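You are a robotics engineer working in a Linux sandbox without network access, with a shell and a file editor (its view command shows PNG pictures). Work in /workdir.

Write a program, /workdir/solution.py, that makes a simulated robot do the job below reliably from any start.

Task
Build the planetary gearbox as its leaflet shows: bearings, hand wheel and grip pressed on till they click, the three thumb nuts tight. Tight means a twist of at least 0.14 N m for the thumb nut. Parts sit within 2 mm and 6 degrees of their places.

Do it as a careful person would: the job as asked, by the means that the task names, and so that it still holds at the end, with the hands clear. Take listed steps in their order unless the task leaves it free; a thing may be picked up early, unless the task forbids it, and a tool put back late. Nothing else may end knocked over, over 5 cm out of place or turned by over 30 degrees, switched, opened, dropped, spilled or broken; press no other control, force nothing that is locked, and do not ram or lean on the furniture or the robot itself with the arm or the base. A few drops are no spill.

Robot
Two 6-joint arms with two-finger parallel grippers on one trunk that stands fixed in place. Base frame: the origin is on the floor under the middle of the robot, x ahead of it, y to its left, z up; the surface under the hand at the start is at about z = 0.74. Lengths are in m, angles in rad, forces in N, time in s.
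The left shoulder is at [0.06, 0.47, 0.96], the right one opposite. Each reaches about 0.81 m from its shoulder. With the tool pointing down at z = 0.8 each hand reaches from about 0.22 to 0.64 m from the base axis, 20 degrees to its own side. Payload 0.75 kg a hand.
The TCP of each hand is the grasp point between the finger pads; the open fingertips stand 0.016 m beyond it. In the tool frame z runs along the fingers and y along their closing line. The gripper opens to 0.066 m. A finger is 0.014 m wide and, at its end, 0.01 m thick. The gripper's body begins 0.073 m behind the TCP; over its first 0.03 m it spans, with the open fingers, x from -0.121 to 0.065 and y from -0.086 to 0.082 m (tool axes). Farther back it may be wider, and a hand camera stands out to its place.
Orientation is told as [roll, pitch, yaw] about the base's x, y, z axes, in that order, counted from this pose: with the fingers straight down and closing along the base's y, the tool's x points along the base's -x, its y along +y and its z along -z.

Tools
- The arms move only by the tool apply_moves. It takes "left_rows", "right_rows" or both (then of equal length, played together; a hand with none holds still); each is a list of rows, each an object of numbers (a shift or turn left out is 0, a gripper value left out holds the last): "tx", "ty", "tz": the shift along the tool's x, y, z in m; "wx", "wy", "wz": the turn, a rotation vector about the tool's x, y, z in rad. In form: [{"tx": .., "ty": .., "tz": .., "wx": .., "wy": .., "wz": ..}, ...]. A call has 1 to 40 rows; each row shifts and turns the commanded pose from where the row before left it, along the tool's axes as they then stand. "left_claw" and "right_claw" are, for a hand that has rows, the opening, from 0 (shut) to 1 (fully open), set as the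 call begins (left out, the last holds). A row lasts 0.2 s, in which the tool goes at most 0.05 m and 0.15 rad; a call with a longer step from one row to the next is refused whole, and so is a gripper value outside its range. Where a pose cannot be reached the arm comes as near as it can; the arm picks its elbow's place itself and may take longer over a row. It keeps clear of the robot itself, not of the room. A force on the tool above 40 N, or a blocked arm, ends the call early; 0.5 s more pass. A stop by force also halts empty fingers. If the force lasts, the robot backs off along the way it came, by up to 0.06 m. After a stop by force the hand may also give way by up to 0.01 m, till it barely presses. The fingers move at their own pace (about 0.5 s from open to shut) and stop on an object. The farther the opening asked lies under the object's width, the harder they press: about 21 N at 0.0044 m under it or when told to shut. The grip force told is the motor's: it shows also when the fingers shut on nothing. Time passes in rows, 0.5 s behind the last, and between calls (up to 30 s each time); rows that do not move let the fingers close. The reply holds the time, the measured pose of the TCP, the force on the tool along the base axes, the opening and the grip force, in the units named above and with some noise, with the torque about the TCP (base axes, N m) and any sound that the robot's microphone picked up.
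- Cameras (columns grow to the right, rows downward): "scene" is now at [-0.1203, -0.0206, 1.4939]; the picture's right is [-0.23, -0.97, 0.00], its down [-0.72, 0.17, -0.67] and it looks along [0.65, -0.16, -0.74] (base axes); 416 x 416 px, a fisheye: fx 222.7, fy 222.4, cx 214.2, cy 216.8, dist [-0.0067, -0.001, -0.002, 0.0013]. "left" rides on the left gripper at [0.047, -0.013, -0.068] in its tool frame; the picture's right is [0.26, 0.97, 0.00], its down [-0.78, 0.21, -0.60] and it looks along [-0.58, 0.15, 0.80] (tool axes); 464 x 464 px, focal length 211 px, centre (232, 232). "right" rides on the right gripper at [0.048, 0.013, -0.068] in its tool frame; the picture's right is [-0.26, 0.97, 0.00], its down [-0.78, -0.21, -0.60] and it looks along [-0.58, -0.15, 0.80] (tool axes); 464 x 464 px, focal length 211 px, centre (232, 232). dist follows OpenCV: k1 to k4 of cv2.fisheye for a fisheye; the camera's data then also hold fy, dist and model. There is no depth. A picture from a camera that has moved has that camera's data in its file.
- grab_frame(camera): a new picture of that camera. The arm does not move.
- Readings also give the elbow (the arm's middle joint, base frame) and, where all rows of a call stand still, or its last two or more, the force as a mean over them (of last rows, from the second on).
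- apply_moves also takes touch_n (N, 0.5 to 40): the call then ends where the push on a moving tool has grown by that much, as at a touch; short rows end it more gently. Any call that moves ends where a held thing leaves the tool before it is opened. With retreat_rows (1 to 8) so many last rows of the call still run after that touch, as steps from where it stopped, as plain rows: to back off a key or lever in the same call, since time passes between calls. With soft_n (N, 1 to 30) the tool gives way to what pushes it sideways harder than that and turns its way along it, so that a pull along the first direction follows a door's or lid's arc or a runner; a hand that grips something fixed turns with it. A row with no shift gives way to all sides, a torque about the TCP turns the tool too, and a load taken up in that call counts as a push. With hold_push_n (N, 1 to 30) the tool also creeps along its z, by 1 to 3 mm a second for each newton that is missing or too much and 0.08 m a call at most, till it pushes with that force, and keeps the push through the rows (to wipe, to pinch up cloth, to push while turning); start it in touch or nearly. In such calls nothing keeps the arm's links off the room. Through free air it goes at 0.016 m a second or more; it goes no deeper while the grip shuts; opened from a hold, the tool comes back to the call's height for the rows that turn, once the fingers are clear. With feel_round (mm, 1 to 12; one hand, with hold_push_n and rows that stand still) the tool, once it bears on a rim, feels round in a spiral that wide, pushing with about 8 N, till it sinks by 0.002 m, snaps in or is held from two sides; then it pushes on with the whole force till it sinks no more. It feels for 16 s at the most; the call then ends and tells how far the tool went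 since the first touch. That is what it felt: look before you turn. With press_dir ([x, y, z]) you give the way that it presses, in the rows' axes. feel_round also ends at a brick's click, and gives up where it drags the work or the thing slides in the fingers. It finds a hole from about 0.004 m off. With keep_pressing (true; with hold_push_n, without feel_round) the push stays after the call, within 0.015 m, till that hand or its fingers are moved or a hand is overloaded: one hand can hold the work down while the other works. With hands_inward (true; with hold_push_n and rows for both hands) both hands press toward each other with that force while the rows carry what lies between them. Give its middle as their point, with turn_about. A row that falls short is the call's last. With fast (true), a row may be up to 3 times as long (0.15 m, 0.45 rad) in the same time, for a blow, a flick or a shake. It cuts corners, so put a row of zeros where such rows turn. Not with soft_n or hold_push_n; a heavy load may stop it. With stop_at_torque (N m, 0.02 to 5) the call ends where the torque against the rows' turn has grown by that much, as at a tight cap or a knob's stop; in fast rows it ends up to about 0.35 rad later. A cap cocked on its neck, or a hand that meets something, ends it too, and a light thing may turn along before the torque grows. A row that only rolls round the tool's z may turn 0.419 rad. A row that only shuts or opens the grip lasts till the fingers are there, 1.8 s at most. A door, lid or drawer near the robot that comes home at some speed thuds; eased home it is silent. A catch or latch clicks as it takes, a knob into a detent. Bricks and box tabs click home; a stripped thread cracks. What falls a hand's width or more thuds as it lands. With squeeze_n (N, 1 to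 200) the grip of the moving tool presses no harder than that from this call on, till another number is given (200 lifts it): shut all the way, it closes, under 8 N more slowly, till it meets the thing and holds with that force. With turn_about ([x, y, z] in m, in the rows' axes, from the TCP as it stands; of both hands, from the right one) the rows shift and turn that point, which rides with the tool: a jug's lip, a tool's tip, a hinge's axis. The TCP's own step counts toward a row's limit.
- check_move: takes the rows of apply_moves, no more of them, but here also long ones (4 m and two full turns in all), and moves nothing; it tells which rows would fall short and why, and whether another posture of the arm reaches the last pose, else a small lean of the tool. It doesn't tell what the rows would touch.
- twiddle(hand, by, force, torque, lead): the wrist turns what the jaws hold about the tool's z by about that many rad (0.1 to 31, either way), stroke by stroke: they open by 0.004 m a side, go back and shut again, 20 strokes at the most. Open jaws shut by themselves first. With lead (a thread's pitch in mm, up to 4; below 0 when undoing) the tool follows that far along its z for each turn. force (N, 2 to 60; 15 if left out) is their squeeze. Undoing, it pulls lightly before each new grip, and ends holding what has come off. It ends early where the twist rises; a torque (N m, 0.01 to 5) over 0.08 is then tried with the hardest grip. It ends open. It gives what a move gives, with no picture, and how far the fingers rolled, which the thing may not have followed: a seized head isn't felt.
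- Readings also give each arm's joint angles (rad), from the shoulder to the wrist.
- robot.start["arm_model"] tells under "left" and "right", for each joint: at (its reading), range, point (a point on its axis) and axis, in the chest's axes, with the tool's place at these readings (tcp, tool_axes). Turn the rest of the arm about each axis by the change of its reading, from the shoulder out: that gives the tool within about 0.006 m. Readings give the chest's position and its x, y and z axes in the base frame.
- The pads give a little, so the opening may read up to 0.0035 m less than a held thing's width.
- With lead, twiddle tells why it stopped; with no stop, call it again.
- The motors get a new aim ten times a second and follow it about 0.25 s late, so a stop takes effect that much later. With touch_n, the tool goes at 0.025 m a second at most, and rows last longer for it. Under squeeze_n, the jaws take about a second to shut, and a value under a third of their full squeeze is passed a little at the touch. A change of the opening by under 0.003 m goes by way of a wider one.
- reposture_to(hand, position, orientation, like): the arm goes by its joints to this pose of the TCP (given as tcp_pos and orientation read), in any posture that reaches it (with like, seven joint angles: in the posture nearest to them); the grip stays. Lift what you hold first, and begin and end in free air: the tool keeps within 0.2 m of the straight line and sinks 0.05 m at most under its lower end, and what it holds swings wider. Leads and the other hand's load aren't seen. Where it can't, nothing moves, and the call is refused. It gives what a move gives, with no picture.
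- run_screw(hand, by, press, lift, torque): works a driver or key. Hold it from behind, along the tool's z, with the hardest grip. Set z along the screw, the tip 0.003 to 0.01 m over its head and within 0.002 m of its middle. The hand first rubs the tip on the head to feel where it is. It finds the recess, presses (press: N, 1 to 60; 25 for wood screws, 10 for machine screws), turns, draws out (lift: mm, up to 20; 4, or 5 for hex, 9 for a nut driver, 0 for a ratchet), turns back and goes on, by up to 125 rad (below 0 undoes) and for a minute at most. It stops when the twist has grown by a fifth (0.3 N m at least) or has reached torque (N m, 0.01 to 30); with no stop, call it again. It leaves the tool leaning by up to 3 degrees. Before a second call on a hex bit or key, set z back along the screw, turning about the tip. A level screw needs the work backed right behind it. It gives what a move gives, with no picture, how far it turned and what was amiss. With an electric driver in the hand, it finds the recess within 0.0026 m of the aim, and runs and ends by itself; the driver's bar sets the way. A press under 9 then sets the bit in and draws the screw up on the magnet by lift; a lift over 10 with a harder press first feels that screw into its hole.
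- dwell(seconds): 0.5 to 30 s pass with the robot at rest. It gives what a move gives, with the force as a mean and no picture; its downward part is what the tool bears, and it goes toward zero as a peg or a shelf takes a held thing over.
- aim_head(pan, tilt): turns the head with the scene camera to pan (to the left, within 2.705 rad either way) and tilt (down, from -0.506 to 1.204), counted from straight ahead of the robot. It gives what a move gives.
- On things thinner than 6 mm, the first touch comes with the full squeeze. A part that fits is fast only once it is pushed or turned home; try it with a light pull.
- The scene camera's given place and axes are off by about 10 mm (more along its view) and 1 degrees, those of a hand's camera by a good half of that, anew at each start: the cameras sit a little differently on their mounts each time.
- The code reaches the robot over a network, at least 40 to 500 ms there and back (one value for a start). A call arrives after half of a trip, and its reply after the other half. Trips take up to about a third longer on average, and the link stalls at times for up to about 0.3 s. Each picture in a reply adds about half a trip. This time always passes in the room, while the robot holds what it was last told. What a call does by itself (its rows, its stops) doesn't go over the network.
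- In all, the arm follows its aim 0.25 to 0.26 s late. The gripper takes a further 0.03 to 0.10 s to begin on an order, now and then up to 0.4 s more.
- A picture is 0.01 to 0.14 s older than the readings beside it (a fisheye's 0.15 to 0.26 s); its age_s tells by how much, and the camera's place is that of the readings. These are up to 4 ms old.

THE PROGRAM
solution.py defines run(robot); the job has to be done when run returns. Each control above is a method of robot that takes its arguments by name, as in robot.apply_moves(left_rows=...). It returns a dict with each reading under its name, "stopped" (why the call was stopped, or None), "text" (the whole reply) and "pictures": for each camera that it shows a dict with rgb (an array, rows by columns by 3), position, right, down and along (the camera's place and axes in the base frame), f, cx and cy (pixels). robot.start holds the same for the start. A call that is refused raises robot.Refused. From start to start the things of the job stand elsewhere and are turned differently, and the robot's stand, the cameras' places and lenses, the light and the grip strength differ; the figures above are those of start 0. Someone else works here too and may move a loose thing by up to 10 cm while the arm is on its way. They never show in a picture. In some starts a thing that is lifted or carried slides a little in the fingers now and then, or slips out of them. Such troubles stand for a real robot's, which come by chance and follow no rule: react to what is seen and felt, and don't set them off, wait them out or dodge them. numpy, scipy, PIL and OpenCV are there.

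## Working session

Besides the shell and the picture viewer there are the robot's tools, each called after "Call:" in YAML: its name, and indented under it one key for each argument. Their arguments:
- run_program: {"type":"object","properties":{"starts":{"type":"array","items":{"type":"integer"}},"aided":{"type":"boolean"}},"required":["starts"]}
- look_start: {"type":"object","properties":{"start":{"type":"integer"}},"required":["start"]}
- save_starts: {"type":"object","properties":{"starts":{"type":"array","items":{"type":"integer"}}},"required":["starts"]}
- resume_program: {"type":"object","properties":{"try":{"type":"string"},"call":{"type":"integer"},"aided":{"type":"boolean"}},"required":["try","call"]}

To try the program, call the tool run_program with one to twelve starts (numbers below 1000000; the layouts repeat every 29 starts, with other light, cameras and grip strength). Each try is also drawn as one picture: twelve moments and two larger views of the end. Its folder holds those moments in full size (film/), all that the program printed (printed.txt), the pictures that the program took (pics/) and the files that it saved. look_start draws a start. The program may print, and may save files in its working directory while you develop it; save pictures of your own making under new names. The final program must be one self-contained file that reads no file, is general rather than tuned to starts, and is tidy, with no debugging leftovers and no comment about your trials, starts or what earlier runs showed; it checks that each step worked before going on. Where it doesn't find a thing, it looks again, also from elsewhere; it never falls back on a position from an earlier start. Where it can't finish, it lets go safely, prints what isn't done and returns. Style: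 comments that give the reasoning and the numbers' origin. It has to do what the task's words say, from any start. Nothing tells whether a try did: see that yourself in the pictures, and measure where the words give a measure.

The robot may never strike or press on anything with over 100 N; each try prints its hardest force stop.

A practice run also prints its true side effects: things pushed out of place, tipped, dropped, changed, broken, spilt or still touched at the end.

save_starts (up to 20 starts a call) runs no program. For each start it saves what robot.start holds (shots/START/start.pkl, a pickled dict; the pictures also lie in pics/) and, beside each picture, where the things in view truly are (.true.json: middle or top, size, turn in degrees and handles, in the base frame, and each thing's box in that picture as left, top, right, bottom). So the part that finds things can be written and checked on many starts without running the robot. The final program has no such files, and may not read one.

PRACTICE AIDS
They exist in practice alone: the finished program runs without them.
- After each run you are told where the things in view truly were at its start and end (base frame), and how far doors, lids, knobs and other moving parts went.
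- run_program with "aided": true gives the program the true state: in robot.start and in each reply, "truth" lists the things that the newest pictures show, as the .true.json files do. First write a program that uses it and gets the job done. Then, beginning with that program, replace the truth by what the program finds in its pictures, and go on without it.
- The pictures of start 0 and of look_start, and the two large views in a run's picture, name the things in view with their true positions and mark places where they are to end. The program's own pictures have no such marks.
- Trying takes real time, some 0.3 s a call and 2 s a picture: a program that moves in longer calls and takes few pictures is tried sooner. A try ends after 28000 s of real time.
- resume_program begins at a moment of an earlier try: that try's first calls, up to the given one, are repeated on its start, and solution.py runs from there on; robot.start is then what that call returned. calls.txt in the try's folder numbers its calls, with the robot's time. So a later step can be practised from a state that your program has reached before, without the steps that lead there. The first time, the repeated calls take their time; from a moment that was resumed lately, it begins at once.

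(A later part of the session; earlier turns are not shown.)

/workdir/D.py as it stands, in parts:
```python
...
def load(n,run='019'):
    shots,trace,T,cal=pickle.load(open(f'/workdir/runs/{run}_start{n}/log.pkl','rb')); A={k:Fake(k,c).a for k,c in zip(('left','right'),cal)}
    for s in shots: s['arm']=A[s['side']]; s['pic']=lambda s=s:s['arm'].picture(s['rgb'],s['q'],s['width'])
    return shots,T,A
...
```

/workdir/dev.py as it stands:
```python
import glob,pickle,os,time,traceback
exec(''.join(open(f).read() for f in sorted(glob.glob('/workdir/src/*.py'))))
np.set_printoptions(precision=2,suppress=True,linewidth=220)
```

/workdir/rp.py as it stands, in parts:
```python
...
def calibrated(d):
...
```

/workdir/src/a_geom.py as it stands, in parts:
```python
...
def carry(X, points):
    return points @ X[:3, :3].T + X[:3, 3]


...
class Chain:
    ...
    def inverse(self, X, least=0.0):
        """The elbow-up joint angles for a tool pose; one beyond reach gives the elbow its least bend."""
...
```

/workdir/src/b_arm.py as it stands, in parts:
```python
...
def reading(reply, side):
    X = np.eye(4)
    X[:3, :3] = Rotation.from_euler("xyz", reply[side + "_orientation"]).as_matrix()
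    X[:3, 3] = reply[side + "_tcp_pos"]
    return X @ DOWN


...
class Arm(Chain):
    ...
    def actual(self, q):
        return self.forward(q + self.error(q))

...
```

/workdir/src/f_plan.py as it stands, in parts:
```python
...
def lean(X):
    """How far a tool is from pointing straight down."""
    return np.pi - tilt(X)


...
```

```bash
cd /workdir; cat src/c_vision.py src/d_shapes.py
```

```text
# ---------------------------------------------------------------- pictures and the fit of a shape to their edges

FOCAL, CENTRE, SIZE = 210.9, 231.5, 464  # hand cameras; the centre counted from the first pixel's middle


def pixels(points):
    """Where points given in a hand camera's frame appear."""
    return points[..., :2] / np.maximum(points[..., 2:], 0.004) * FOCAL + CENTRE


def sample(image, uv):
    uv = np.asarray(uv, np.float32)
    flat = uv.reshape(1, -1, 2) if uv.ndim < 3 else uv
    values = cv2.remap(image, flat[..., 0], flat[..., 1], cv2.INTER_LINEAR)
    return values.reshape(uv.shape[:-1] + image.shape[2:])


ANY = np.zeros(3)


class Shape:
    """Edge points of a thing, with upright solid or hollow cylinders that stand for its bulk. Built in mm.

    An edge may name a mix of red, green and blue that rises across it, outward for a circle."""

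    def __init__(self):
        self.marks = np.zeros((0, 3, 3))  # for each edge point: its place, its tangent and its colour
        self.limbs, self.solids = [], []

    def add(self, points, tangents, colour):
        self.marks = np.vstack([self.marks, np.stack(np.broadcast_arrays(points * MM, tangents, colour), 1)])

    def outline(self, corners, n, colour=ANY):
        for a, b in zip(np.array(corners), np.array(corners)[1:]):
            self.add(a + np.outer((np.arange(n) + 0.5) / n, b - a), (b - a) / np.linalg.norm(b - a), colour)

    def circle(self, radius, z, n, at=(0, 0), colour=ANY):
        angle = np.arange(n) * 2 * np.pi / n
        self.add(np.c_[polar(radius, angle) + at, np.full(n, z)], np.c_[polar(1, angle + np.pi / 2), np.zeros(n)],
                 colour)

    def limb(self, radius, low, high, n, at=(0, 0), colour=ANY):
        """The two lines along which a cylinder's side turns away from the eye."""
        heights = low + (high - low) * (np.arange(n) + 0.5) / n
        self.limbs.append((np.array(at) * MM, radius * MM, heights * MM, colour))

    def solid(self, radius, low, high, bore=0, at=(0, 0)):
        self.solids.append(np.array([*at, low, high, radius, bore]) * MM)

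    def tube(self, radius, bore, high, n, at=(0, 0), low=0):
        for z in (low, high):
            self.circle(radius, z, n, at)
            if bore:
                self.circle(bore, z, max(12, int(n * bore / radius)), at)
        self.limb(radius, low + 0.5, high - 0.5, int(high - low) // 2, at)
        self.solid(radius, low, high, bore, at)

    def join(self, other, X, edges):
        """Take in the bulk, and perhaps the edge points, of another shape that stands upright at X."""
        for x, y, low, high, radius, bore in other.solids:
            x, y, z = carry(X, np.array([x, y, 0]))
            self.solids.append(np.array([x, y, low + z, high + z, radius, bore]))
        if edges:
            self.add(carry(X, other.marks[:, 0]) / MM, other.marks[:, 1] @ X[:3, :3].T, other.marks[:, 2])

    def distance(self, points):
        """How far points are from the bulk; below zero inside."""
        x, y, low, high, radius, bore = np.array(self.solids).T
        out, z = np.hypot(points[..., :1] - x, points[..., 1:2] - y), points[..., 2:]
        return np.maximum(np.maximum(out - radius, np.where(bore > 0, bore - out, -1)),
                          np.maximum(z - high, low - z)).min(-1)

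    def edges(self, eye):
        marks = [self.marks]
        for at, radius, heights, colour in self.limbs:
            spread = np.arccos(min(1.0, radius / np.linalg.norm(eye[:2] - at)))
            for side in (-1, 1):
                foot = np.r_[at + polar(radius, heading(eye[:2] - at) + side * spread), 0]
                marks.append(np.stack(np.broadcast_arrays(foot + np.outer(heights, UP), -side * UP, colour), 1))
        return np.vstack(marks)

    def hides(self, points, eye):
        """Which points' rays to the eye pass through a solid (shrunk by 0.1 mm, to spare its own edges)."""
        if not self.solids:
            return np.zeros(len(points), bool)
        x, y, low, high, radius, bore = np.array(self.solids).T
        ray = (eye - points)[:, :, None] + 1e-9
        ends = (low + 0.1 * MM - points[:, 2:]) / ray[:, 2], (high - 0.1 * MM - points[:, 2:]) / ray[:, 2]
        enter, leave = np.clip(np.minimum(*ends), 0, 1), np.clip(np.maximum(*ends), 0, 1)
        x, y = points[:, :1] - x, points[:, 1:2] - y
        closest = np.clip(-(x * ray[:, 0] + y * ray[:, 1]) / (ray[:, 0] ** 2 + ray[:, 1] ** 2), enter, leave)
        first, least, last = (np.hypot(x + t * ray[:, 0], y + t * ray[:, 1]) for t in (enter, closest, leave))
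        return ((leave > enter) & (least < radius - 0.05 * MM) & (np.maximum(first, last) > bore + 0.05 * MM)).any(1)


def lattice(reach, step, axes):
    """Shifts on a regular grid along these axes (rows)."""
    steps = np.arange(-round(reach / step), round(reach / step) + 1) * step
    return np.stack(np.meshgrid(*[steps] * len(axes)), -1).reshape(-1, len(axes)) @ axes


class Fit:
    """A fitted pose and the information that the picture gave about it. share: how many of the edge points agree
    with the picture. support: the strength of those that do, less a little for each of the others."""

    def __init__(self, pose, information, share, support):
        self.pose, self.information, self.share, self.support = pose, information, share, support


class Picture:
    """A hand camera's picture, with the camera's pose and a mask of what the fingers cover."""

    def __init__(self, rgb, camera, covered):
        self.rgb, self.camera, self.covered = rgb, camera, covered
        self.smooth = cv2.GaussianBlur(rgb.astype(np.float32), (0, 0), 0.6)
        self.slope = [cv2.Scharr(self.smooth, -1, *order) / 32 for order in ((1, 0), (0, 1))]

    def project(self, points):
        return pixels(carry(inv(self.camera), points))

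    def clear(self, uv):
        index = np.clip(np.round(uv).astype(int), 0, SIZE - 1)
        return (np.abs(uv - CENTRE) < CENTRE - 4).all(-1) & (self.covered[index[..., 1], index[..., 0]] == 0)

    def trace(self, X, points, tangents):
        """The pixels of a shape's edge points and the edges' normals there."""
        uv = self.project(carry(X, points))
        along = self.project(carry(X, points + 0.1 * MM * tangents)) - uv
        along /= np.linalg.norm(along, axis=1, keepdims=True) + 1e-12
        return uv, np.c_[-along[:, 1], along[:, 0]]

    def marks(self, shape, X, others):
        """The marks of a shape at X that neither it nor the others (shape, pose) hide. Where several crowd into
        two pixels, as on a circle seen edge on, one stands for them all."""
        eye = self.camera[:3, 3]
        marks = shape.edges(carry(inv(X), eye))
        for other, Y in ((shape, X), *others):
            marks = marks[~other.hides(carry(inv(Y) @ X, marks[:, 0]), carry(inv(Y), eye))]
        cells = np.round(self.project(carry(X, marks[:, 0])) / 2) @ [1, SIZE]
        return marks[np.unique(cells, return_index=True)[1]]

    def visible(self, shape, X, others=()):
        marks = self.marks(shape, X, others)
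        return marks[self.clear(self.project(carry(X, marks[:, 0])))].transpose(1, 0, 2)

    def contrast(self, uv, normals, colours):
        """How much the picture changes per pixel across edges at these places."""
        change = sample(self.slope[0], uv) * normals[..., :1] + sample(self.slope[1], uv) * normals[..., 1:]
        return np.where(colours.any(-1), (change * colours).sum(-1), np.sqrt(np.square(change).mean(-1)))

    def search(self, shape, poses, shifts, keep, others=()):
        """Try every pose at every shift, and return the few that have the most contrast under their edges."""
        scores = []
        for X in poses:
            points, tangents, colours = self.marks(shape, X, others).transpose(1, 0, 2)
            if not len(points):
                scores.append(np.zeros(len(shifts)))
                continue
            uv = self.project(carry(X, points) + shifts[:, None])
            size, clear = self.contrast(uv, self.trace(X, points, tangents)[1], colours), self.clear(uv)
            scores.append((clear * (size / (np.abs(size) + 6) - 0.3)).sum(1))  # 0.3: what chance gives
        scores, found = np.array(scores), []
        for _ in range(keep):
            pose, best = np.unravel_index(scores.argmax(), scores.shape)
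            scores[pose, np.linalg.norm(shifts - shifts[best], axis=1) < 3 * MM] = -np.inf
            found.append(shift(*shifts[best]) @ poses[pose])
        return found

    def seek(self, uv, normals, colours, reach):
        """The offset to the likeliest edge along each normal, and its weight (0 where there is none)."""
        steps = np.arange(-reach - 1, reach + 1.1, 0.5)
        path = uv[:, None] + steps[:, None] * normals[:, None]
        size = self.contrast(path, normals[:, None], colours[:, None])
        inner = size[:, 2:-2]
        peak = (inner >= size[:, 1:-3]) & (inner > size[:, 3:-1]) & (inner > 2.5)  # 2.5: above the grain
        score = peak * inner / (np.abs(inner) + 12) * np.exp(-0.5 * (steps[2:-2] / (0.55 * reach)) ** 2)
        best, row = score.argmax(1) + 2, np.arange(len(uv))
        before, top, after = size[row, best - 2], size[row, best], size[row, best + 2]
        fine = np.clip(0.5 * (before - after) / np.minimum(before - 2 * top + after, -1e-6), -0.6, 0.6)
        return steps[best] + fine, np.where(score.max(1) > 0, top / (np.abs(top) + 12), 0)

    def fit(self, shape, X, trust, reaches=(6, 4, 3, 2, 2), others=(), guess=None):
        """Draw the shape from X onto the picture's edges; trust is the information behind guess (X if None)."""
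        guess = X if guess is None else guess
        for reach in reaches:
            points, tangents, colours = self.visible(shape, X, others)
            if len(points) < 8:
                return Fit(X, np.zeros((6, 6)), 0.0, -np.inf)
            uv, normals = self.trace(X, points, tangents)
            offset, strength = self.seek(uv, normals, colours, reach)
            found = uv + offset[:, None] * normals
            for _ in range(3):
                uv, normals = self.trace(X, points, tangents)
                miss = ((found - uv) * normals).sum(1)
                J = self.sensitivity(X, points, normals)
                weight = strength / (1 + (miss / (0.28 * reach)) ** 2) / 0.4 ** 2  # an edge is good to 0.4 px
                information = J.T @ (J * weight[:, None])
                X = nudge(X, np.linalg.solve(information + trust, J.T @ (weight * miss) + trust @ gap(guess, X)))
        agree = (np.abs(miss) < 0.8) & (strength > 0)
        return Fit(X, information, agree.mean(), np.where(agree, strength, -0.25).sum())

    def sensitivity(self, X, points, normals):
        """How far each edge point's pixel moves along its normal for each part of a nudge of X."""
        world = carry(X, points)
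        local = carry(inv(self.camera), world)
        push = np.c_[normals, -(normals * local[:, :2]).sum(1) / local[:, 2]] * FOCAL / local[:, 2:]
        push = push @ self.camera[:3, :3].T
        return np.c_[np.cross(world - X[:3, 3], push), push]


# ---------------------------------------------------------------- the fingers as their camera sees them
# Measured in pictures at several openings: the tip is an edge from x = -0.7 to 9.3 mm at z = 16 mm, and the
# two outlines that show run back from its ends with these slopes.

TIP_NEAR, TIP_FAR = np.array([9.3, 0.5, 16]), np.array([-0.7, 0, 16])
RUN_NEAR, RUN_FAR = np.array([0.1674, 0.519, -1]), np.array([-0.3612, 0.0984, -1])
BRIGHT = np.ones(3) / 3


def finger_shape(width):
    shape = Shape()
    for side in (-1, 1):
        mirror, half = np.array([1, side, 1]), np.array([0, width / MM / 2, 0])
        for a, b, n in ((TIP_NEAR + 0.2 * (TIP_FAR - TIP_NEAR), TIP_NEAR + 0.8 * (TIP_FAR - TIP_NEAR), 4),
                        (TIP_FAR + 2 * RUN_FAR, TIP_FAR + 46 * RUN_FAR, 24),
                        (TIP_NEAR + 19 * RUN_NEAR, TIP_NEAR + 2 * RUN_NEAR, 14)):
            shape.outline([(end + half) * mirror for end in (a, b)[::side]], n, BRIGHT)
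    return shape


def finger_mask(mount, width, margin=3):
    blade = [TIP_NEAR, TIP_FAR, TIP_FAR + 70 * RUN_FAR, TIP_NEAR + 50 * RUN_NEAR, (17.6, 3, -34), (-26, 40, -54)]
    root = [(16, 3, -22), (16, 22, -16), (17, 45, -30), (19, 50, -54), (19, 4, -54), (-26, 50, -54), (-26, 7, -54)]
    mask = np.zeros((SIZE, SIZE), np.uint8)
    for side in (-1, 1):
        for corners in (blade, root):
            corners = (np.array(corners) * MM + [0, width / 2, 0]) * [1, side, 1]
            cv2.fillConvexPoly(mask, cv2.convexHull(np.round(pixels(carry(inv(mount), corners))).astype(np.int32)), 1)
    return cv2.dilate(mask, np.ones((2 * margin + 1,) * 2, np.uint8))


def sight_fingers(rgb, mount, width):
    """The tool's pose in a picture whose camera is put at the given mount, which may be 15 mm off.

    The fingers have windows with edges much like their outline. Only beside the outline is it bright, and
    several guesses are followed up, of which the one that agrees best wins."""
    picture, shape = Picture(rgb, mount, np.zeros((SIZE, SIZE), np.uint8)), finger_shape(width)
    grey = np.sqrt(cv2.GaussianBlur(picture.smooth.mean(2), (0, 0), 1.5) + 1)
    shifts = np.mgrid[-15:15.1:1.5, -15:15.1:1.5, -15:15.1:1.5].reshape(3, -1).T * MM
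    normals = picture.trace(np.eye(4), shape.marks[:, 0], shape.marks[:, 1])[1]
    uv = picture.project(shape.marks[:, 0] + shifts[:, None])
    score, fits = (sample(grey, uv + 4 * normals) - sample(grey, uv - 4 * normals)).sum(1), []
    for _ in range(16):
        best = shifts[score.argmax()]
        score[np.linalg.norm(shifts - best, axis=1) < 3.1 * MM] = -np.inf
        fits.append(picture.fit(shape, shift(*best), weights(0.012, 0.012, 0.012, 0.01, 0.01, 0.01), (8, 5, 3, 2),
                                guess=np.eye(4)))
    return max(fits, key=lambda fit: fit.share)


# ---------------------------------------------------------------- the parts
# Sizes in mm, measured in close pictures. A part's origin is the middle of its foot, and z is its axis.

TABLE, MAT = 0.740, 0.748
POSTS = polar(37.5, np.arange(3) * 2 * np.pi / 3)
CRANK = np.array([18.0, 0.0])  # the pin on the hand wheel
SQUARE = np.array([[1, 1], [-1, 1], [-1, -1], [1, -1], [1, 1]])
RED = np.array([0.7, -0.7, 0])


def base_shape():
    shape = Shape()
    shape.circle(75, 12, 120)
    shape.circle(75, 2, 60)
    shape.solid(75, 0, 12)
    for post in POSTS:
        shape.limb(3.95, 15, 59, 14, post)
        shape.circle(3, 61, 16, post)
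        shape.solid(3.9, 12, 60, at=post)
    shape.circle(3.3, 19.6, 12)
    return shape


def sun_shape():
    shape = Shape()
    shape.circle(15.5, 14, 36)
    shape.solid(21, 0, 13)
    shape.limb(3.95, 16, 59, 14)
    shape.solid(3.9, 13, 61.5)
    shape.solid(2.8, 61.5, 68)
    return shape


def planet_shape():
    shape = Shape()
    shape.circle(15.5, 14, 36)
    shape.circle(11.3, 13.2, 36)
    shape.circle(11.2, 8, 24)
    shape.circle(5.1, 8, 24)
    shape.circle(15.5, 0, 36)
    shape.circle(5.1, 0, 24)
    shape.solid(21, 0, 13.2, 11.3)
    shape.solid(15, 0, 8, 5.1)
    return shape


def bearing_shape():
    """Steel mirrors its surroundings; only the red seal has edges that keep their place."""
    shape = Shape()
    shape.circle(8.95, 7, 36, colour=-RED)
    shape.circle(5.9, 7, 24, colour=RED)
    shape.circle(8.95, 0, 36, colour=-RED)
    shape.circle(5.9, 0, 24, colour=RED)
    shape.solid(11, 0, 7, 4.2)
    return shape


def ring_shape():
    shape = Shape()
    shape.circle(68.2, 14, 180)
    shape.circle(68.2, 0, 120)
    shape.solid(68.2, 0, 14, 54)
    return shape


def spacer_shape():
    """The black spacer is darker than whatever lies beside it, and its bore is darker still."""
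    shape = Shape()
    shape.limb(7, 0.5, 15.5, 12, colour=BRIGHT)
    for z in (0, 16):
        shape.circle(7, z, 32)
        shape.circle(4.5, z, 22, colour=BRIGHT)
    shape.solid(7, 0, 16, 4.5)
    return shape


def carrier_shape():
    shape = Shape()
    shape.tube(15.5, 11.3, 10, 36)
    shape.circle(5, 4, 14)
    shape.solid(15.5, 0, 4, 5)
    for post in POSTS:
        shape.tube(10.5, 4.4, 10, 28, post)
        along = post / 37.5
        for across in (7.5 * along[::-1] * [-1, 1], 7.5 * along[::-1] * [1, -1]):
            for z in (0, 10):
                shape.outline([[*along * 15 + across, z], [*along * 29 + across, z]], 6)
        for out in (19, 22, 25, 28):
            shape.solid(7.2, 0, 10, at=along * out)
    return shape


def nut_shape():
    """A knurled disc on a boss."""
    shape = Shape()
    shape.tube(8, 0, 4.5, 24)
    shape.tube(12.2, 4, 14, 40, low=4.5)
    shape.circle(4, 0, 12, colour=BRIGHT)
    return shape


def wheel_shape():
    shape = Shape()
    shape.circle(27.1, 10, 64, colour=-RED)
    shape.circle(27.1, 0, 64, colour=-RED)
    shape.solid(27.1, 0, 10)
    shape.outline(np.c_[2.9 * SQUARE, np.full(5, 10)], 4, RED)
    shape.limb(3.9, 14, 21, 6, CRANK, RED)
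    shape.circle(3.5, 21.7, 16, CRANK, RED)
    shape.solid(3.5, 10, 21.5, at=CRANK)
    return shape


def grip_shape():
    """A cylinder with a rounded top and a hole in its foot."""
    shape = Shape()
    shape.tube(8, 0, 22.5, 32)
    shape.circle(6.2, 25, 24)
    shape.solid(6.2, 22, 25)
    shape.circle(4.2, 0, 20, colour=BRIGHT)
    return shape


class Kind:
    """A sort of part: its outer radius and height, how wide it is where it is held, and how high up that is.

    period: the turn after which it fits again, 0 if any will do. falls: the tilts at which it lies when it has
    fallen over. perch: how high it waits on a peg. straddle: the opening with which the fingertips press on it."""

    def __init__(self, name, count, colour, shape, radius, height, width, level, straddle, period=0.0, falls=(),
                 perch=0):
        self.name, self.count, self.colour, self.shape = name, count, colour, shape
        self.radius, self.height, self.width, self.level = radius * MM, height * MM, width * MM, level * MM
        self.straddle, self.period, self.falls, self.perch = straddle * MM, period, falls, perch * MM


SIDE, HEAD = np.pi / 2, np.pi
SUN = Kind("sun gear", 1, "white", sun_shape(), 21, 68, 8, 52, 0, falls=(1.85,))
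PLANET = Kind("planet gear", 3, "gold", planet_shape(), 21, 14, 42, 8, 24, falls=(SIDE, HEAD))
BEARING = Kind("ball bearing", 4, "seal", bearing_shape(), 11, 7, 22, 5, 11.5, falls=(SIDE,), perch=6)
RING = Kind("ring gear", 1, "teal", ring_shape(), 68, 14, 14, 10, 0)
SPACER = Kind("spacer", 4, "black", spacer_shape(), 7, 16, 14, 9, 10, falls=(SIDE,))
CARRIER = Kind("carrier", 1, "blue", carrier_shape(), 48, 10, 15, 7, 23, 2 * np.pi / 3, (HEAD,))
NUT = Kind("thumb nut", 3, "gold", nut_shape(), 12.5, 14, 25, 9.5, 12, falls=(0.7, SIDE, HEAD))
WHEEL = Kind("hand wheel", 1, "red", wheel_shape(), 27, 10, 54, 7, 12)
GRIP = Kind("grip", 1, "white", grip_shape(), 8, 25, 16, 14, 0, falls=(SIDE, HEAD))
KINDS = SUN, PLANET, BEARING, RING, SPACER, CARRIER, NUT, WHEEL, GRIP
BASE = base_shape()


class Part:
    """A part at a pose; the score (1 at most) tells how well it showed in a picture taken from that distance."""

    def __init__(self, kind, pose, score=1.0, distance=0.0):
        self.kind, self.pose, self.score, self.distance = kind, pose, score, distance

    @property
    def middle(self):
        return carry(self.pose, UP * min(self.kind.height, 0.025) / 2)

    def overlaps(self, other):
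        return np.linalg.norm((self.middle - other.middle)[:2]) < 0.012 or any(
            b.kind.shape.distance(carry(inv(b.pose), a.middle)) < 0.6 * min(a.kind.radius, 0.02)
            for a, b in ((self, other), (other, self)))


class Seat(Part):
    """A part's place on the base, and the way there.

    Built from heights of the part's foot over the mat (mm): where it ends, where it meets a pin, where it meets
    teeth or a square (with so many to a turn) that it has to be turned to, and where the fingers let it go."""

    def __init__(self, kind, at, foot, pins, teeth, count, release, click):
        super().__init__(kind, shift(*np.r_[at, foot] * MM))
        self.gates = [((height - foot) * MM, height in pins) for height in pins + teeth]
        self.entry, self.release = self.gates[0][0], (release - foot) * MM
        self.pitch, self.click = count and 2 * np.pi / count, click
        self.steepest = 0.32 if kind is NUT else 0.5  # the hand's lean; a nut is turned about the hand's own axis


def leaflet():
    """The seats in the leaflet's order. Each part rests on the one before; the posts end at 61 mm, the sun's shaft
    at 80. A bearing's pocket has no room for the fingers."""
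    middle, posts = [(0, 0)], list(POSTS)
    return [Seat(kind, at, *way) for kind, places, *way in (
        (SUN, middle, 12, [19.6], [], 0, 12, False),
        (PLANET, posts, 12, [61], [26, 20], 15, 13, False),
        (BEARING, posts, 20, [61], [], 0, 27, True),
        (RING, middle, 12, [], [26, 22], 45, 14, False),
        (SPACER, posts, 27, [61], [], 0, 30, False),
        (CARRIER, middle, 43, [80, 61], [], 0, 46, False),
        (BEARING, middle, 47, [80], [], 0, 54, True),
        (NUT, posts, 53, [61], [], 0, 53, False),
        (SPACER, middle, 54, [80], [], 0, 58, False),
        (WHEEL, middle, 70, [], [80], 4, 74, True),
        (GRIP, middle, 80, [92], [], 0, 86, True)) for at in places]
```

```bash
cd /workdir; for s in 3 31 37 40 47 36 12 42; do echo "## $s"; grep -E "down lean|stroke|twist" runs/022_start$s/out.txt | sed -E 's/ +/ /g' | cut -c1-125 | head -22; done | head -150
```

```text
## 3
 764 1083.8 down lean 0.00 above 6.7 z76.4 q5 0.18 w30.0 Tz 0.03 Fz 4.9 T(423,5 r37 f60 y139 t0) [(386, 5, -90.0)]
 769 1091.9 stroke 0 z71.8 q5 -2.83 w23.5 Tz 0.01 Fz 0.3 T(423,7 r37 f59 y164 t0) [(386, 6, -89.0)]
 775 1102.9 stroke 1 z69.8 q5 -2.83 w24.5 Tz 0.09 Fz 0.1 T(424,8 r38 f58 y-149 t0) [(386, 7, -89.0)]
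 781 1111.9 stroke 2 z68.0 q5 2.39 w0.1 Tz 0.08 Fz -1.9 T(429,-1 r38 f58 y-148 t0) [(391, 2, -95.0)]
 798 1137.7 down lean 0.05 above 4.5 z75.7 q5 -0.18 w29.9 Tz 0.02 Fz 5.1 T(429,-1 r38 f58 y-148 t0) [(391, 2, -94.0)]
 803 1145.9 stroke 0 z72.0 q5 -2.83 w23.8 Tz 0.02 Fz 0.1 T(429,-1 r38 f57 y-106 t0) [(391, 2, -94.0)]
 809 1156.9 stroke 1 z71.2 q5 -2.84 w23.6 Tz 0.05 Fz 1.6 T(429,0 r37 f56 y-76 t0) [(392, 3, -94.0)]
 815 1168.0 stroke 2 z69.5 q5 -2.85 w23.8 Tz 0.05 Fz -0.3 T(429,1 r37 f55 y-47 t0) [(392, 3, -94.0)]
 821 1180.1 stroke 3 z65.8 q5 -2.83 w0.0 Tz 0.01 Fz -0.8 T(434,-10 r38 f55 y-54 t0) [(397, -3, -100.0)]
 842 1215.3 down lean 0.00 above 0.4 z73.5 q5 0.15 w30.9 Tz 0.07 Fz 5.6 T(434,-11 r37 f55 y-70 t0) [(398, -3, -101.0)]
 847 1222.3 stroke 0 z64.0 q5 -0.46 w13.8 Tz 0.05 Fz 0.2 T(445,1 r37 f54 y-168 t0) [(408, 1, -91.0)]
 864 1245.0 down lean 0.10 above 0.5 z72.1 q5 -0.21 w30.7 Tz 0.05 Fz 2.0 T(445,1 r37 f54 y-168 t0) [(408, 1, -91.0)]
 869 1253.2 stroke 0 z71.2 q5 2.84 w23.9 Tz 0.05 Fz 0.8 T(446,-2 r37 f54 y-12 t0) [(409, 0, -93.0)]
 884 1267.7 twist > 0.30 [0.19, 0.22, 0.25, 0.26, 0.21, 0.17, 0.14, 0.23, 0.22, 0.23, 0.3, 0.36] 
 885 1267.7 twisted z70.3 q5 -0.05 w22.6 Tz 0.36 Fz 6.3 T(446,-2 r37 f53 y-23 t0) [(409, 0, -93.0)]
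 931 1342.1 down lean 0.00 above 7.2 z75.8 q5 -0.16 w30.0 Tz 0.05 Fz 5.1 T(392,33 r37 f61 y107 t0) [(409, 0, -93.0)]
 936 1350.2 stroke 0 z72.0 q5 -2.84 w24.1 Tz 0.01 Fz 4.3 T(392,33 r37 f59 y141 t0) [(409, 0, -93.0)]
 942 1361.2 stroke 1 z71.1 q5 -2.84 w23.9 Tz 0.0 Fz -0.4 T(392,33 r37 f58 y177 t0) [(409, 0, -93.0)]
 948 1371.9 stroke 2 z70.0 q5 -2.84 w23.9 Tz 0.03 Fz 3.8 T(391,34 r37 f57 y-138 t0) [(408, 1, -93.0)]
 954 1382.7 stroke 3 z69.5 q5 -2.84 w23.7 Tz -0.02 Fz 2.8 T(391,34 r37 f56 y-105 t0) [(408, 1, -93.0)]
 960 1393.8 stroke 4 z68.4 q5 -2.79 w23.5 Tz 0.81 Fz 3.8 T(396,42 r38 f55 y-64 t0) [(390, 4, -128.0)]
 966 1405.9 stroke 5 z70.0 q5 -2.84 w6.4 Tz 0.1 Fz 5.9 T(420,18 r37 f54 y-39 t0) [(385, 31, -110.0)]
## 31
 801 1331.2 down lean 0.00 above 7.8 z75.0 q5 -0.16 w31.1 Tz -0.05 Fz 5.2 T(440,215 r37 f60 y-99 t0) [(403, 216, -91.0)]
 806 1340.7 stroke 0 z73.1 q5 -2.84 w23.5 Tz 0.06 Fz -0.2 T(440,215 r37 f59 y-59 t0) [(403, 216, -91.0)]
 812 1353.0 stroke 1 z72.1 q5 -2.84 w23.5 Tz 0.05 Fz 0.0 T(440,215 r37 f58 y-28 t0) [(403, 216, -91.0)]
 818 1365.4 stroke 2 z71.3 q5 -2.83 w23.5 Tz 0.07 Fz -0.4 T(440,216 r37 f57 y1 t0) [(403, 216, -91.0)]
 824 1377.7 stroke 3 z70.8 q5 -2.84 w23.3 Tz 0.07 Fz 0.4 T(440,216 r38 f56 y32 t0) [(402, 216, -91.0)]
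 830 1390.0 stroke 4 z70.0 q5 -2.84 w23.5 Tz -0.01 Fz 0.3 T(440,216 r38 f55 y61 t0) [(402, 216, -91.0)]
 836 1402.8 stroke 5 z68.9 q5 -2.84 w24.0 Tz 0.09 Fz 1.3 T(440,216 r38 f54 y113 t0) [(402, 217, -91.0)]
 842 1415.4 stroke 6 z68.9 q5 -2.83 w24.4 Tz 0.1 Fz 1.0 T(440,216 r38 f54 y102 t0) [(402, 217, -91.0)]
 File "<string>", line 1876, in twist
## 37
 913 1526.6 down lean 0.05 above 7.0 z76.3 q5 -0.15 w30.9 Tz 0.03 Fz 5.4 T(431,2 r37 f60 y4 t0) [(394, 0, -87.0)]
 918 1536.0 stroke 0 z70.9 q5 -2.83 w23.6 Tz 0.01 Fz 1.4 T(431,3 r37 f59 y41 t0) [(394, 0, -86.0)]
 924 1549.2 stroke 1 z70.1 q5 -2.84 w23.9 Tz 0.0 Fz 3.6 T(432,4 r37 f58 y71 t0) [(395, 1, -86.0)]
 930 1566.8 stroke 2 z72.7 q5 -2.84 w0.0 Tz 0.01 Fz 0.1 T(438,15 r37 f59 y-110 t0) [(411, -11, -46.0)]
 991 1688.3 down lean 0.00 above 6.7 z77.1 q5 -0.16 w30.0 Tz -0.02 Fz 5.0 T(436,-31 r38 f60 y53 t0) [(411, -3, -20.0)]
 996 1697.6 stroke 0 z73.8 q5 2.83 w23.3 Tz 0.03 Fz 4.6 T(-) [(411, -3, -20.0)]
1002 1710.0 stroke 1 z71.1 q5 2.84 w23.5 Tz -0.02 Fz 3.1 T(-) [(411, -3, -20.0)]
1008 1723.3 stroke 2 z71.3 q5 2.83 w23.7 Tz 0.07 Fz -0.3 T(-) [(411, -3, -21.0)]
1014 1736.2 stroke 3 z70.6 q5 2.81 w23.6 Tz 0.38 Fz 4.9 T(-) [(411, -3, -21.0)]
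1020 1748.4 stroke 4 z71.0 q5 2.82 w23.6 Tz 0.24 Fz 5.1 T(-) [(411, -4, -21.0)]
1026 1765.0 stroke 5 z71.2 q5 2.83 w0.0 Tz 0.15 Fz 5.1 T(424,22 r38 f59 y-38 t0) [(420, -16, -6.0)]
1043 1795.9 down lean 0.00 above 1.1 z72.7 q5 0.16 w29.9 Tz -0.02 Fz 5.0 T(451,-37 r37 f55 y7 t0) [(421, -16, -6.0)]
1048 1804.1 stroke 0 z69.4 q5 -1.01 w0.0 Tz -0.04 Fz -0.9 T(447,-46 r38 f55 y40 t0) [(419, -21, -10.0)]
1065 1831.4 down lean 0.00 above 1.9 z73.5 q5 0.15 w30.0 Tz -0.04 Fz 6.8 T(447,-46 r38 f55 y20 t0) [(419, -21, -10.0)]
1070 1841.2 stroke 0 z69.5 q5 2.83 w23.8 Tz 0.02 Fz -0.1 T(-) [(425, -16, -23.0)]
1076 1854.1 stroke 1 z70.4 q5 2.83 w24.4 Tz 0.1 Fz 3.7 T(449,-49 r37 f54 y-152 t0) [(461, -14, -79.0)]
1093 1875.0 twist > 0.31 [0.19, 0.2, 0.2, 0.1, 0.09, 0.12, 0.13, 0.21, 0.29, 0.22, 0.32, 0.24, 0.31, 0.34] 
1094 1875.0 twisted z70.0 q5 0.39 w23.0 Tz 0.34 Fz 2.6 T(497,-7 r37 f59 y-111 t0) [(461, -14, -79.0)]
1264 2196.7 down lean 0.00 above 6.8 z77.2 q5 -0.16 w30.2 Tz -0.03 Fz 4.8 T(436,15 r38 f61 y-6 t0) [(461, -14, -79.0)]
1269 2206.3 stroke 0 z70.6 q5 -2.83 w23.6 Tz 0.02 Fz -0.9 T(436,15 r38 f59 y42 t0) [(461, -14, -79.0)]
1275 2217.1 stroke 1 z69.0 q5 1.34 w20.9 Tz 0.07 Fz -0.6 T(439,25 r38 f59 y46 t0) [(473, 8, -58.0)]
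1293 2248.3 down lean 0.00 above 5.3 z74.7 q5 0.17 w29.9 Tz 0.02 Fz 3.5 T(439,25 r38 f59 y47 t0) [(473, 8, -58.0)]
## 40
 996 1406.5 down lean 0.00 above 6.8 z77.5 q5 0.01 w30.2 Tz 0.1 Fz 4.7 T(440,145 r37 f60 y-60 t0) [(403, 144, -88.0)]
1001 1415.1 stroke 0 z74.6 q5 -2.84 w23.7 Tz 0.04 Fz 0.1 T(440,145 r37 f59 y-35 t0) [(403, 144, -88.0)]
1007 1426.2 stroke 1 z74.2 q5 -2.84 w23.6 Tz 0.06 Fz -0.8 T(440,145 r37 f58 y-7 t0) [(403, 144, -88.0)]
1013 1437.1 stroke 2 z72.9 q5 -2.83 w23.6 Tz 0.1 Fz -0.2 T(440,145 r37 f57 y23 t0) [(403, 144, -88.0)]
1019 1448.1 stroke 3 z72.5 q5 -2.83 w23.6 Tz 0.05 Fz -0.3 T(440,146 r37 f56 y53 t0) [(403, 144, -88.0)]
1025 1458.8 stroke 4 z71.0 q5 -2.83 w23.8 Tz 0.08 Fz -0.1 T(440,146 r37 f55 y83 t0) [(403, 145, -88.0)]
1031 1470.0 stroke 5 z70.5 q5 -2.84 w24.2 Tz 0.08 Fz 2.2 T(440,146 r37 f54 y153 t0) [(403, 145, -88.0)]
1042 1481.5 twist > 0.30 [0.18, 0.25, 0.22, 0.27, 0.27, 0.27, 0.3, 0.33] 
1043 1481.5 twisted z70.1 q5 0.02 w23.5 Tz 0.33 Fz 1.2 T(440,146 r37 f53 y138 t0) [(403, 145, -88.0)]
1087 1547.7 down lean 0.00 above 7.2 z77.5 q5 0.04 w31.0 Tz 0.09 Fz 5.4 T(383,176 r37 f60 y12 t0) [(403, 145, -88.0)]
1092 1556.0 stroke 0 z75.7 q5 -2.83 w23.4 Tz 0.08 Fz 3.0 T(383,176 r37 f59 y52 t0) [(403, 145, -88.0)]
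1098 1566.9 stroke 1 z74.5 q5 -2.84 w23.6 Tz 0.1 Fz -0.1 T(383,176 r37 f58 y82 t0) [(403, 145, -88.0)]
1104 1578.0 stroke 2 z73.4 q5 -2.84 w23.5 Tz 0.03 Fz 0.8 T(383,177 r38 f57 y112 t0) [(403, 145, -88.0)]
1110 1589.3 stroke 3 z72.5 q5 -2.83 w23.4 Tz 0.11 Fz 0.3 T(382,177 r38 f56 y143 t0) [(402, 145, -88.0)]
1116 1600.3 stroke 4 z71.5 q5 -2.83 w23.5 Tz 0.03 Fz 0.3 T(382,177 r38 f55 y173 t0) [(402, 145, -88.0)]
1122 1611.2 stroke 5 z70.9 q5 -2.83 w23.9 Tz 0.12 Fz 2.6 T(382,177 r38 f54 y-132 t0) [(402, 145, -88.0)]
1136 1625.0 twist > 0.38 [0.15, 0.24, 0.14, 0.27, 0.23, 0.37, 0.21, 0.35, 0.26, 0.38, 0.41] 
1137 1625.0 twisted z70.3 q5 -0.07 w23.0 Tz 0.41 Fz 0.3 T(382,177 r38 f53 y-149 t0) [(402, 145, -88.0)]
1180 1692.8 down lean 0.00 above 6.7 z78.3 q5 0.14 w30.8 Tz 0.07 Fz 5.0 T(-) [(402, 145, -88.0)]
1185 1701.0 stroke 0 z75.8 q5 -2.83 w23.6 Tz 0.1 Fz -0.4 T(382,112 r37 f59 y-44 t0) [(400, 144, -90.0)]
1191 1712.1 stroke 1 z74.2 q5 -2.84 w23.5 Tz -0.06 Fz 2.7 T(379,112 r38 f58 y-13 t0) [(399, 144, -91.0)]
1197 1723.5 stroke 2 z73.6 q5 -2.83 w23.5 Tz 0.06 Fz 3.1 T(378,112 r37 f57 y46 t0) [(398, 143, -92.0)]
## 47
 908 1722.5 down lean 0.00 above 6.6 z76.0 q5 0.01 w30.0 Tz 0.08 Fz 5.7 T(473,105 r37 f60 y-42 t0) [(436, 105, -90.0)]
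 913 1732.8 stroke 0 z73.2 q5 -2.84 w23.5 Tz -0.02 Fz 3.1 T(473,105 r37 f59 y-7 t0) [(436, 105, -90.0)]
 919 1746.2 stroke 1 z71.0 q5 -2.84 w23.4 Tz 0.03 Fz 0.1 T(473,105 r37 f58 y23 t0) [(436, 105, -90.0)]
 925 1759.4 stroke 2 z70.7 q5 -2.84 w23.7 Tz -0.02 Fz 1.1 T(473,105 r37 f57 y53 t0) [(436, 105, -90.0)]
 931 1773.1 stroke 3 z70.2 q5 -2.84 w23.7 Tz -0.01 Fz -0.1 T(473,105 r37 f56 y83 t0) [(436, 105, -90.0)]
 937 1786.8 stroke 4 z69.4 q5 -2.84 w23.7 Tz 0.01 Fz 0.1 T(473,105 r37 f55 y113 t0) [(436, 105, -90.0)]
 943 1800.7 stroke 5 z68.0 q5 -2.84 w23.9 Tz -0.01 Fz 4.2 T(473,105 r37 f54 y171 t0) [(436, 105, -89.0)]
 File "<string>", line 1876, in twist
## 36
 897 1498.7 down lean 0.00 above 6.4 z76.6 q5 -0.71 w30.6 Tz 0.07 Fz 5.2 T(423,105 r38 f60 y-136 t0) [(385, 105, -90.0)]
 902 1508.8 stroke 0 z72.8 q5 -2.84 w23.7 Tz 0.0 Fz 1.3 T(423,105 r38 f59 y-97 t0) [(385, 105, -90.0)]
 908 1521.1 stroke 1 z71.7 q5 -2.84 w23.5 Tz 0.01 Fz 0.0 T(423,106 r37 f58 y-67 t0) [(386, 105, -90.0)]
 914 1533.3 stroke 2 z70.6 q5 -2.84 w23.4 Tz 0.05 Fz 1.0 T(423,106 r38 f57 y-36 t0) [(385, 105, -89.0)]
 920 1545.9 stroke 3 z69.5 q5 -2.84 w23.6 Tz 0.05 Fz 1.3 T(423,106 r38 f56 y-6 t0) [(385, 105, -89.0)]
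 926 1558.2 stroke 4 z69.0 q5 -2.84 w23.7 Tz 0.04 Fz 1.7 T(423,106 r38 f55 y23 t0) [(385, 106, -89.0)]
 932 1570.5 stroke 5 z68.6 q5 -2.84 w24.1 Tz 0.03 Fz 0.5 T(423,106 r38 f54 y79 t0) [(385, 106, -89.0)]
 940 1581.4 twist > 0.30 [0.23, 0.26, 0.24, 0.3, 0.3] 
 941 1581.4 twisted z68.9 q5 -0.60 w23.0 Tz 0.3 Fz 4.3 T(423,106 r38 f54 y69 t0) [(385, 106, -89.0)]
 984 1651.2 down lean 0.00 above 7.6 z77.8 q5 0.02 w30.9 Tz 0.08 Fz 6.3 T(366,138 r37 f61 y-20 t0) [(385, 106, -89.0)]
 989 1660.9 stroke 0 z76.3 q5 -2.84 w23.3 Tz 0.04 Fz 0.4 T(366,138 r37 f59 y21 t0) [(385, 106, -89.0)]
 995 1673.2 stroke 1 z75.1 q5 -2.83 w23.7 Tz 0.06 Fz -0.1 T(366,138 r37 f58 y52 t0) [(385, 106, -89.0)]
1001 1685.5 stroke 2 z74.1 q5 -2.84 w23.6 Tz 0.04 Fz 0.0 T(366,138 r37 f57 y81 t0) [(385, 106, -89.0)]
1007 1698.0 stroke 3 z73.7 q5 -2.84 w23.5 Tz 0.03 Fz 0.7 T(366,138 r37 f56 y111 t0) [(385, 106, -89.0)]
1013 1710.4 stroke 4 z72.7 q5 -2.84 w23.6 Tz 0.03 Fz -0.1 T(366,138 r37 f55 y142 t0) [(385, 106, -89.0)]
1019 1722.9 stroke 5 z71.8 q5 -2.84 w23.7 Tz 0.05 Fz 0.0 T(366,138 r37 f54 y172 t0) [(385, 106, -89.0)]
1025 1735.2 stroke 6 z71.4 q5 -2.83 w24.3 Tz 0.13 Fz 1.2 T(366,139 r38 f54 y120 t0) [(385, 106, -89.0)]
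1033 1746.0 twist > 0.32 [0.32, 0.27, 0.28, 0.37, 0.32] 
1034 1746.0 twisted z70.9 q5 0.15 w23.4 Tz 0.32 Fz 4.1 T(366,139 r38 f53 y114 t0) [(385, 106, -89.0)]
1076 1816.8 down lean 0.00 above 6.8 z76.5 q5 0.10 w29.9 Tz 0.07 Fz 6.1 T(366,74 r37 f60 y30 t0) [(385, 106, -89.0)]
1081 1826.1 stroke 0 z73.3 q5 -2.83 w23.3 Tz 0.12 Fz 3.4 T(361,74 r37 f59 y76 t0) [(381, 105, -93.0)]
1087 1838.3 stroke 1 z72.6 q5 -2.83 w23.5 Tz 0.09 Fz 0.6 T(361,74 r37 f58 y166 t0) [(381, 105, -93.0)]
## 12
 767 1108.3 down lean 0.00 above 6.8 z75.8 q5 -0.13 w29.9 Tz -0.03 Fz 4.4 T(385,24 r37 f60 y-174 t0) [(358, 50, -15.0)]
 772 1117.0 stroke 0 z73.9 q5 -2.84 w23.6 Tz 0.05 Fz -0.1 T(385,24 r37 f59 y-139 t0) [(358, 50, -15.0)]
 778 1127.9 stroke 1 z73.0 q5 -2.84 w23.4 Tz 0.07 Fz 0.7 T(385,24 r37 f58 y-109 t0) [(358, 50, -15.0)]
 784 1139.0 stroke 2 z71.7 q5 -2.83 w23.4 Tz 0.05 Fz 0.3 T(385,24 r38 f57 y-78 t0) [(358, 51, -15.0)]
 790 1150.1 stroke 3 z70.9 q5 -2.84 w23.5 Tz -0.01 Fz 2.2 T(385,24 r38 f56 y-49 t0) [(358, 51, -15.0)]
 796 1161.2 stroke 4 z69.5 q5 -2.84 w23.5 Tz 0.03 Fz -0.5 T(384,24 r37 f55 y-19 t0) [(358, 51, -15.0)]
 802 1172.2 stroke 5 z69.3 q5 -2.83 w23.9 Tz 0.12 Fz 0.6 T(384,24 r37 f54 y42 t0) [(358, 51, -16.0)]
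 810 1180.9 twist > 0.28 [0.23, 0.27, 0.23, 0.28, 0.28] 
 811 1180.9 twisted z68.3 q5 -0.01 w23.3 Tz 0.28 Fz 2.7 T(385,24 r38 f54 y32 t0) [(358, 51, -15.0)]
 856 1247.9 down lean 0.00 above 7.5 z76.9 q5 -0.18 w30.0 Tz -0.02 Fz 5.8 T(-) [(358, 51, -15.0)]
 861 1256.2 stroke 0 z75.5 q5 -2.84 w23.6 Tz 0.0 Fz 2.8 T(-) [(358, 52, -15.0)]
 867 1267.2 stroke 1 z73.7 q5 -2.84 w23.7 Tz -0.03 Fz 1.9 T(-) [(358, 52, -15.0)]
 873 1278.2 stroke 2 z73.1 q5 -2.84 w23.3 Tz 0.03 Fz 1.2 T(-) [(358, 52, -15.0)]
 879 1289.1 stroke 3 z72.1 q5 -2.84 w23.5 Tz 0.03 Fz 1.7 T(-) [(358, 52, -15.0)]
 885 1300.2 stroke 4 z71.0 q5 -2.84 w23.6 Tz 0.03 Fz 1.6 T(-) [(358, 52, -15.0)]
 891 1311.3 stroke 5 z70.4 q5 -2.84 w24.3 Tz 0.05 Fz 1.8 T(-) [(358, 52, -15.0)]
 897 1322.3 stroke 6 z69.3 q5 -2.84 w24.7 Tz 0.12 Fz 1.1 T(-) [(358, 52, -15.0)]
 911 1336.2 twist > 0.37 [0.23, 0.12, 0.14, 0.18, 0.19, 0.38, 0.24, 0.37, 0.27, 0.34, 0.41] 
 912 1336.2 twisted z69.1 q5 -0.29 w23.0 Tz 0.41 Fz 2.6 T(-) [(358, 52, -15.0)]
 959 1401.8 down lean 0.00 above 7.4 z77.5 q5 0.30 w31.0 Tz 0.01 Fz 5.2 T(-) [(358, 52, -15.0)]
 964 1410.1 stroke 0 z75.3 q5 -2.84 w23.8 Tz 0.03 Fz -0.7 T(321,43 r38 f59 y-83 t0) [(358, 53, -15.0)]
 970 1421.2 stroke 1 z73.5 q5 -2.84 w23.7 Tz 0.06 Fz 0.8 T(321,43 r37 f58 y-52 t0) [(357, 53, -16.0)]
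## 42
 724 1131.9 down lean 0.00 above 6.8 z76.6 q5 0.03 w30.8 Tz 0.06 Fz 6.2 T(434,122 r37 f60 y-164 t0) [(397, 124, -93.0)]
 729 1141.1 stroke 0 z75.3 q5 -2.83 w23.6 Tz 0.06 Fz 0.9 T(434,122 r37 f59 y-129 t0) [(397, 124, -93.0)]
 735 1153.6 stroke 1 z74.2 q5 -2.83 w23.5 Tz 0.04 Fz -0.4 T(434,122 r37 f58 y-100 t0) [(397, 124, -93.0)]
 741 1165.5 stroke 2 z72.9 q5 -2.83 w23.8 Tz 0.08 Fz 1.4 T(434,123 r37 f57 y-70 t0) [(397, 124, -93.0)]
 747 1177.6 stroke 3 z71.9 q5 -2.83 w23.6 Tz 0.02 Fz -0.4 T(434,123 r38 f56 y-40 t0) [(396, 124, -93.0)]
 753 1189.6 stroke 4 z71.1 q5 -2.84 w23.2 Tz 0.01 Fz -0.5 T(434,123 r38 f55 y-10 t0) [(396, 124, -92.0)]
 759 1201.6 stroke 5 z69.6 q5 -2.83 w23.4 Tz 0.16 Fz -0.6 T(434,123 r38 f54 y51 t0) [(396, 125, -92.0)]
 767 1211.6 twist > 0.32 [0.24, 0.27, 0.26, 0.32, 0.32] 
 768 1211.6 twisted z69.4 q5 0.15 w23.3 Tz 0.32 Fz 0.6 T(434,123 r38 f54 y42 t0) [(396, 125, -92.0)]
 811 1282.4 down lean 0.00 above 6.9 z75.6 q5 -0.29 w30.0 Tz 0.05 Fz 6.0 T(-) [(397, 125, -92.0)]
 816 1291.7 stroke 0 z74.6 q5 -2.83 w23.5 Tz 0.04 Fz -0.2 T(379,158 r38 f59 y139 t0) [(397, 125, -92.0)]
 822 1303.5 stroke 1 z73.6 q5 -2.83 w23.5 Tz 0.1 Fz 1.5 T(379,158 r37 f58 y172 t0) [(396, 125, -92.0)]
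 828 1315.2 stroke 2 z72.8 q5 -2.83 w23.7 Tz 0.13 Fz 1.6 T(379,158 r37 f57 y-152 t0) [(396, 125, -92.0)]
 834 1327.3 stroke 3 z71.7 q5 -2.84 w23.6 Tz 0.05 Fz -0.5 T(379,158 r37 f56 y-102 t0) [(396, 125, -92.0)]
 840 1339.4 stroke 4 z70.9 q5 -2.83 w23.4 Tz 0.09 Fz -0.8 T(379,158 r37 f55 y-71 t0) [(396, 125, -92.0)]
```

```bash
cd /workdir; cat > t_n.py <<'E'
"""trace of a tighten: t_n.py RUN_startN a-b ; tool position relative to the post as the program believes"""
from D import *
import sys
d=sys.argv[1]; fits,tr=pickle.load(open(f'runs/{d}/fits.pkl','rb')); ctx=pickle.load(open(f'runs/{d}/ctx.pkl','rb'))
from rp import calibrated
job,picture=calibrated(d)
for ab in sys.argv[2:]:
    a,b=map(int,ab.split('-'))
    C=ctx[min(k for k in ctx if k>=a)]; side=C['side']; arm=[x for x in job.arms if x.side==side][0]
    posts=carry(C['base'],np.c_[POSTS*MM,np.zeros(3)])
    for n in range(a,b+1):
        name,k,r=tr[n-1]
        if name=='grab_frame': continue
        X=arm.actual(arm.inverse(reading(r,side))); P=X[:3,3]+X[:3,2]*.0095
        post=posts[np.argmin(np.linalg.norm(posts[:,:2]-P[:2],axis=1))]
        print(n,{x[-7:]:round(y,2) for x,y in k.items() if x not in('position','orientation','like','press_dir','hand','turn_about')},np.round((P-post)[:2]*1e3,1),'z%.1f'%((X[2,3]-MAT)*1e3),'ln%.3f'%lean(X),'q5 %.2f'%arm.inverse(reading(r,side))[5],'F',r[side+'_ft_force'],'T',r[side+'_ft_torque'][2],'w%.1f'%(r[side+'_grip_width']*1e3),(r['stopped'] or '')[:60])
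E
cat rp.py; python3 t_n.py 022_start3 761-782 809-821 954-966
```

```text
"""Replays a run's recorded replies through take_bearings; caches the calibration and the shots."""
from D import *
import dev
class Replay:
    class Refused(Exception): pass
    def __init__(s,d):
        s.d=d; s.fits,s.trace=pickle.load(open(f'runs/{d}/fits.pkl','rb')); s.n=0
        f=f'runs/{d}/start.pkl'
        s.start=pickle.load(open(f if os.path.exists(f) else f"shots/{d.split('start')[1]}/start.pkl",'rb'))
    def rgb(s,n): return cv2.imread(pic_file(s.d,n,s.trace))[...,::-1].copy()
    def __getattr__(s,name):
        def f(**k):
            s.n+=1; nm,kk,r=s.trace[s.n-1]; assert nm==name,(s.n,nm,name); r=dict(r,text='')
            if name=='grab_frame': r['pictures']={k['camera']:dict(rgb=s.rgb(s.n))}
            return r
        return f
def calibrated(d):
    f=f'runs/{d}/cal.pkl'; R=Replay(d); job=dev.Job(R)
    if not os.path.exists(f):
        job.take_bearings(); pickle.dump(([(a.offsets,a.sag,a.mount) for a in job.arms],job.bench.base,job.bench.mat,R.n),open(f,'wb'))
    cal,base,mat,n0=pickle.load(open(f,'rb'))
    for a,c in zip(job.arms,cal): a.offsets,a.sag,a.mount=c
    job.bench=dev.Bench(); job.bench.base=base; job.bench.lay_out(mat)
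    def picture(n):
        side=R.trace[n-1][1]['camera']; arm=job.arms[side=='right']
        job.link.reply=next(t[2] for t in R.trace[:n][::-1] if 'left_tcp_pos' in t[2])
        return arm.picture(R.rgb(n),arm.joints,arm.width)
    grabs=[i+1 for i,t in enumerate(R.trace) if t[0]=='grab_frame']
    first=[n for n in grabs if n<=n0]; order=first[8:][2::4]+first[:8]
    return job,R,picture,order,[n for n in grabs if n>n0]Traceback (most recent call last):
  File "/workdir/t_n.py", line 6, in <module>
    job,picture=calibrated(d)
    ^^^^^^^^^^^
ValueError: too many values to unpack (expected 2)
```

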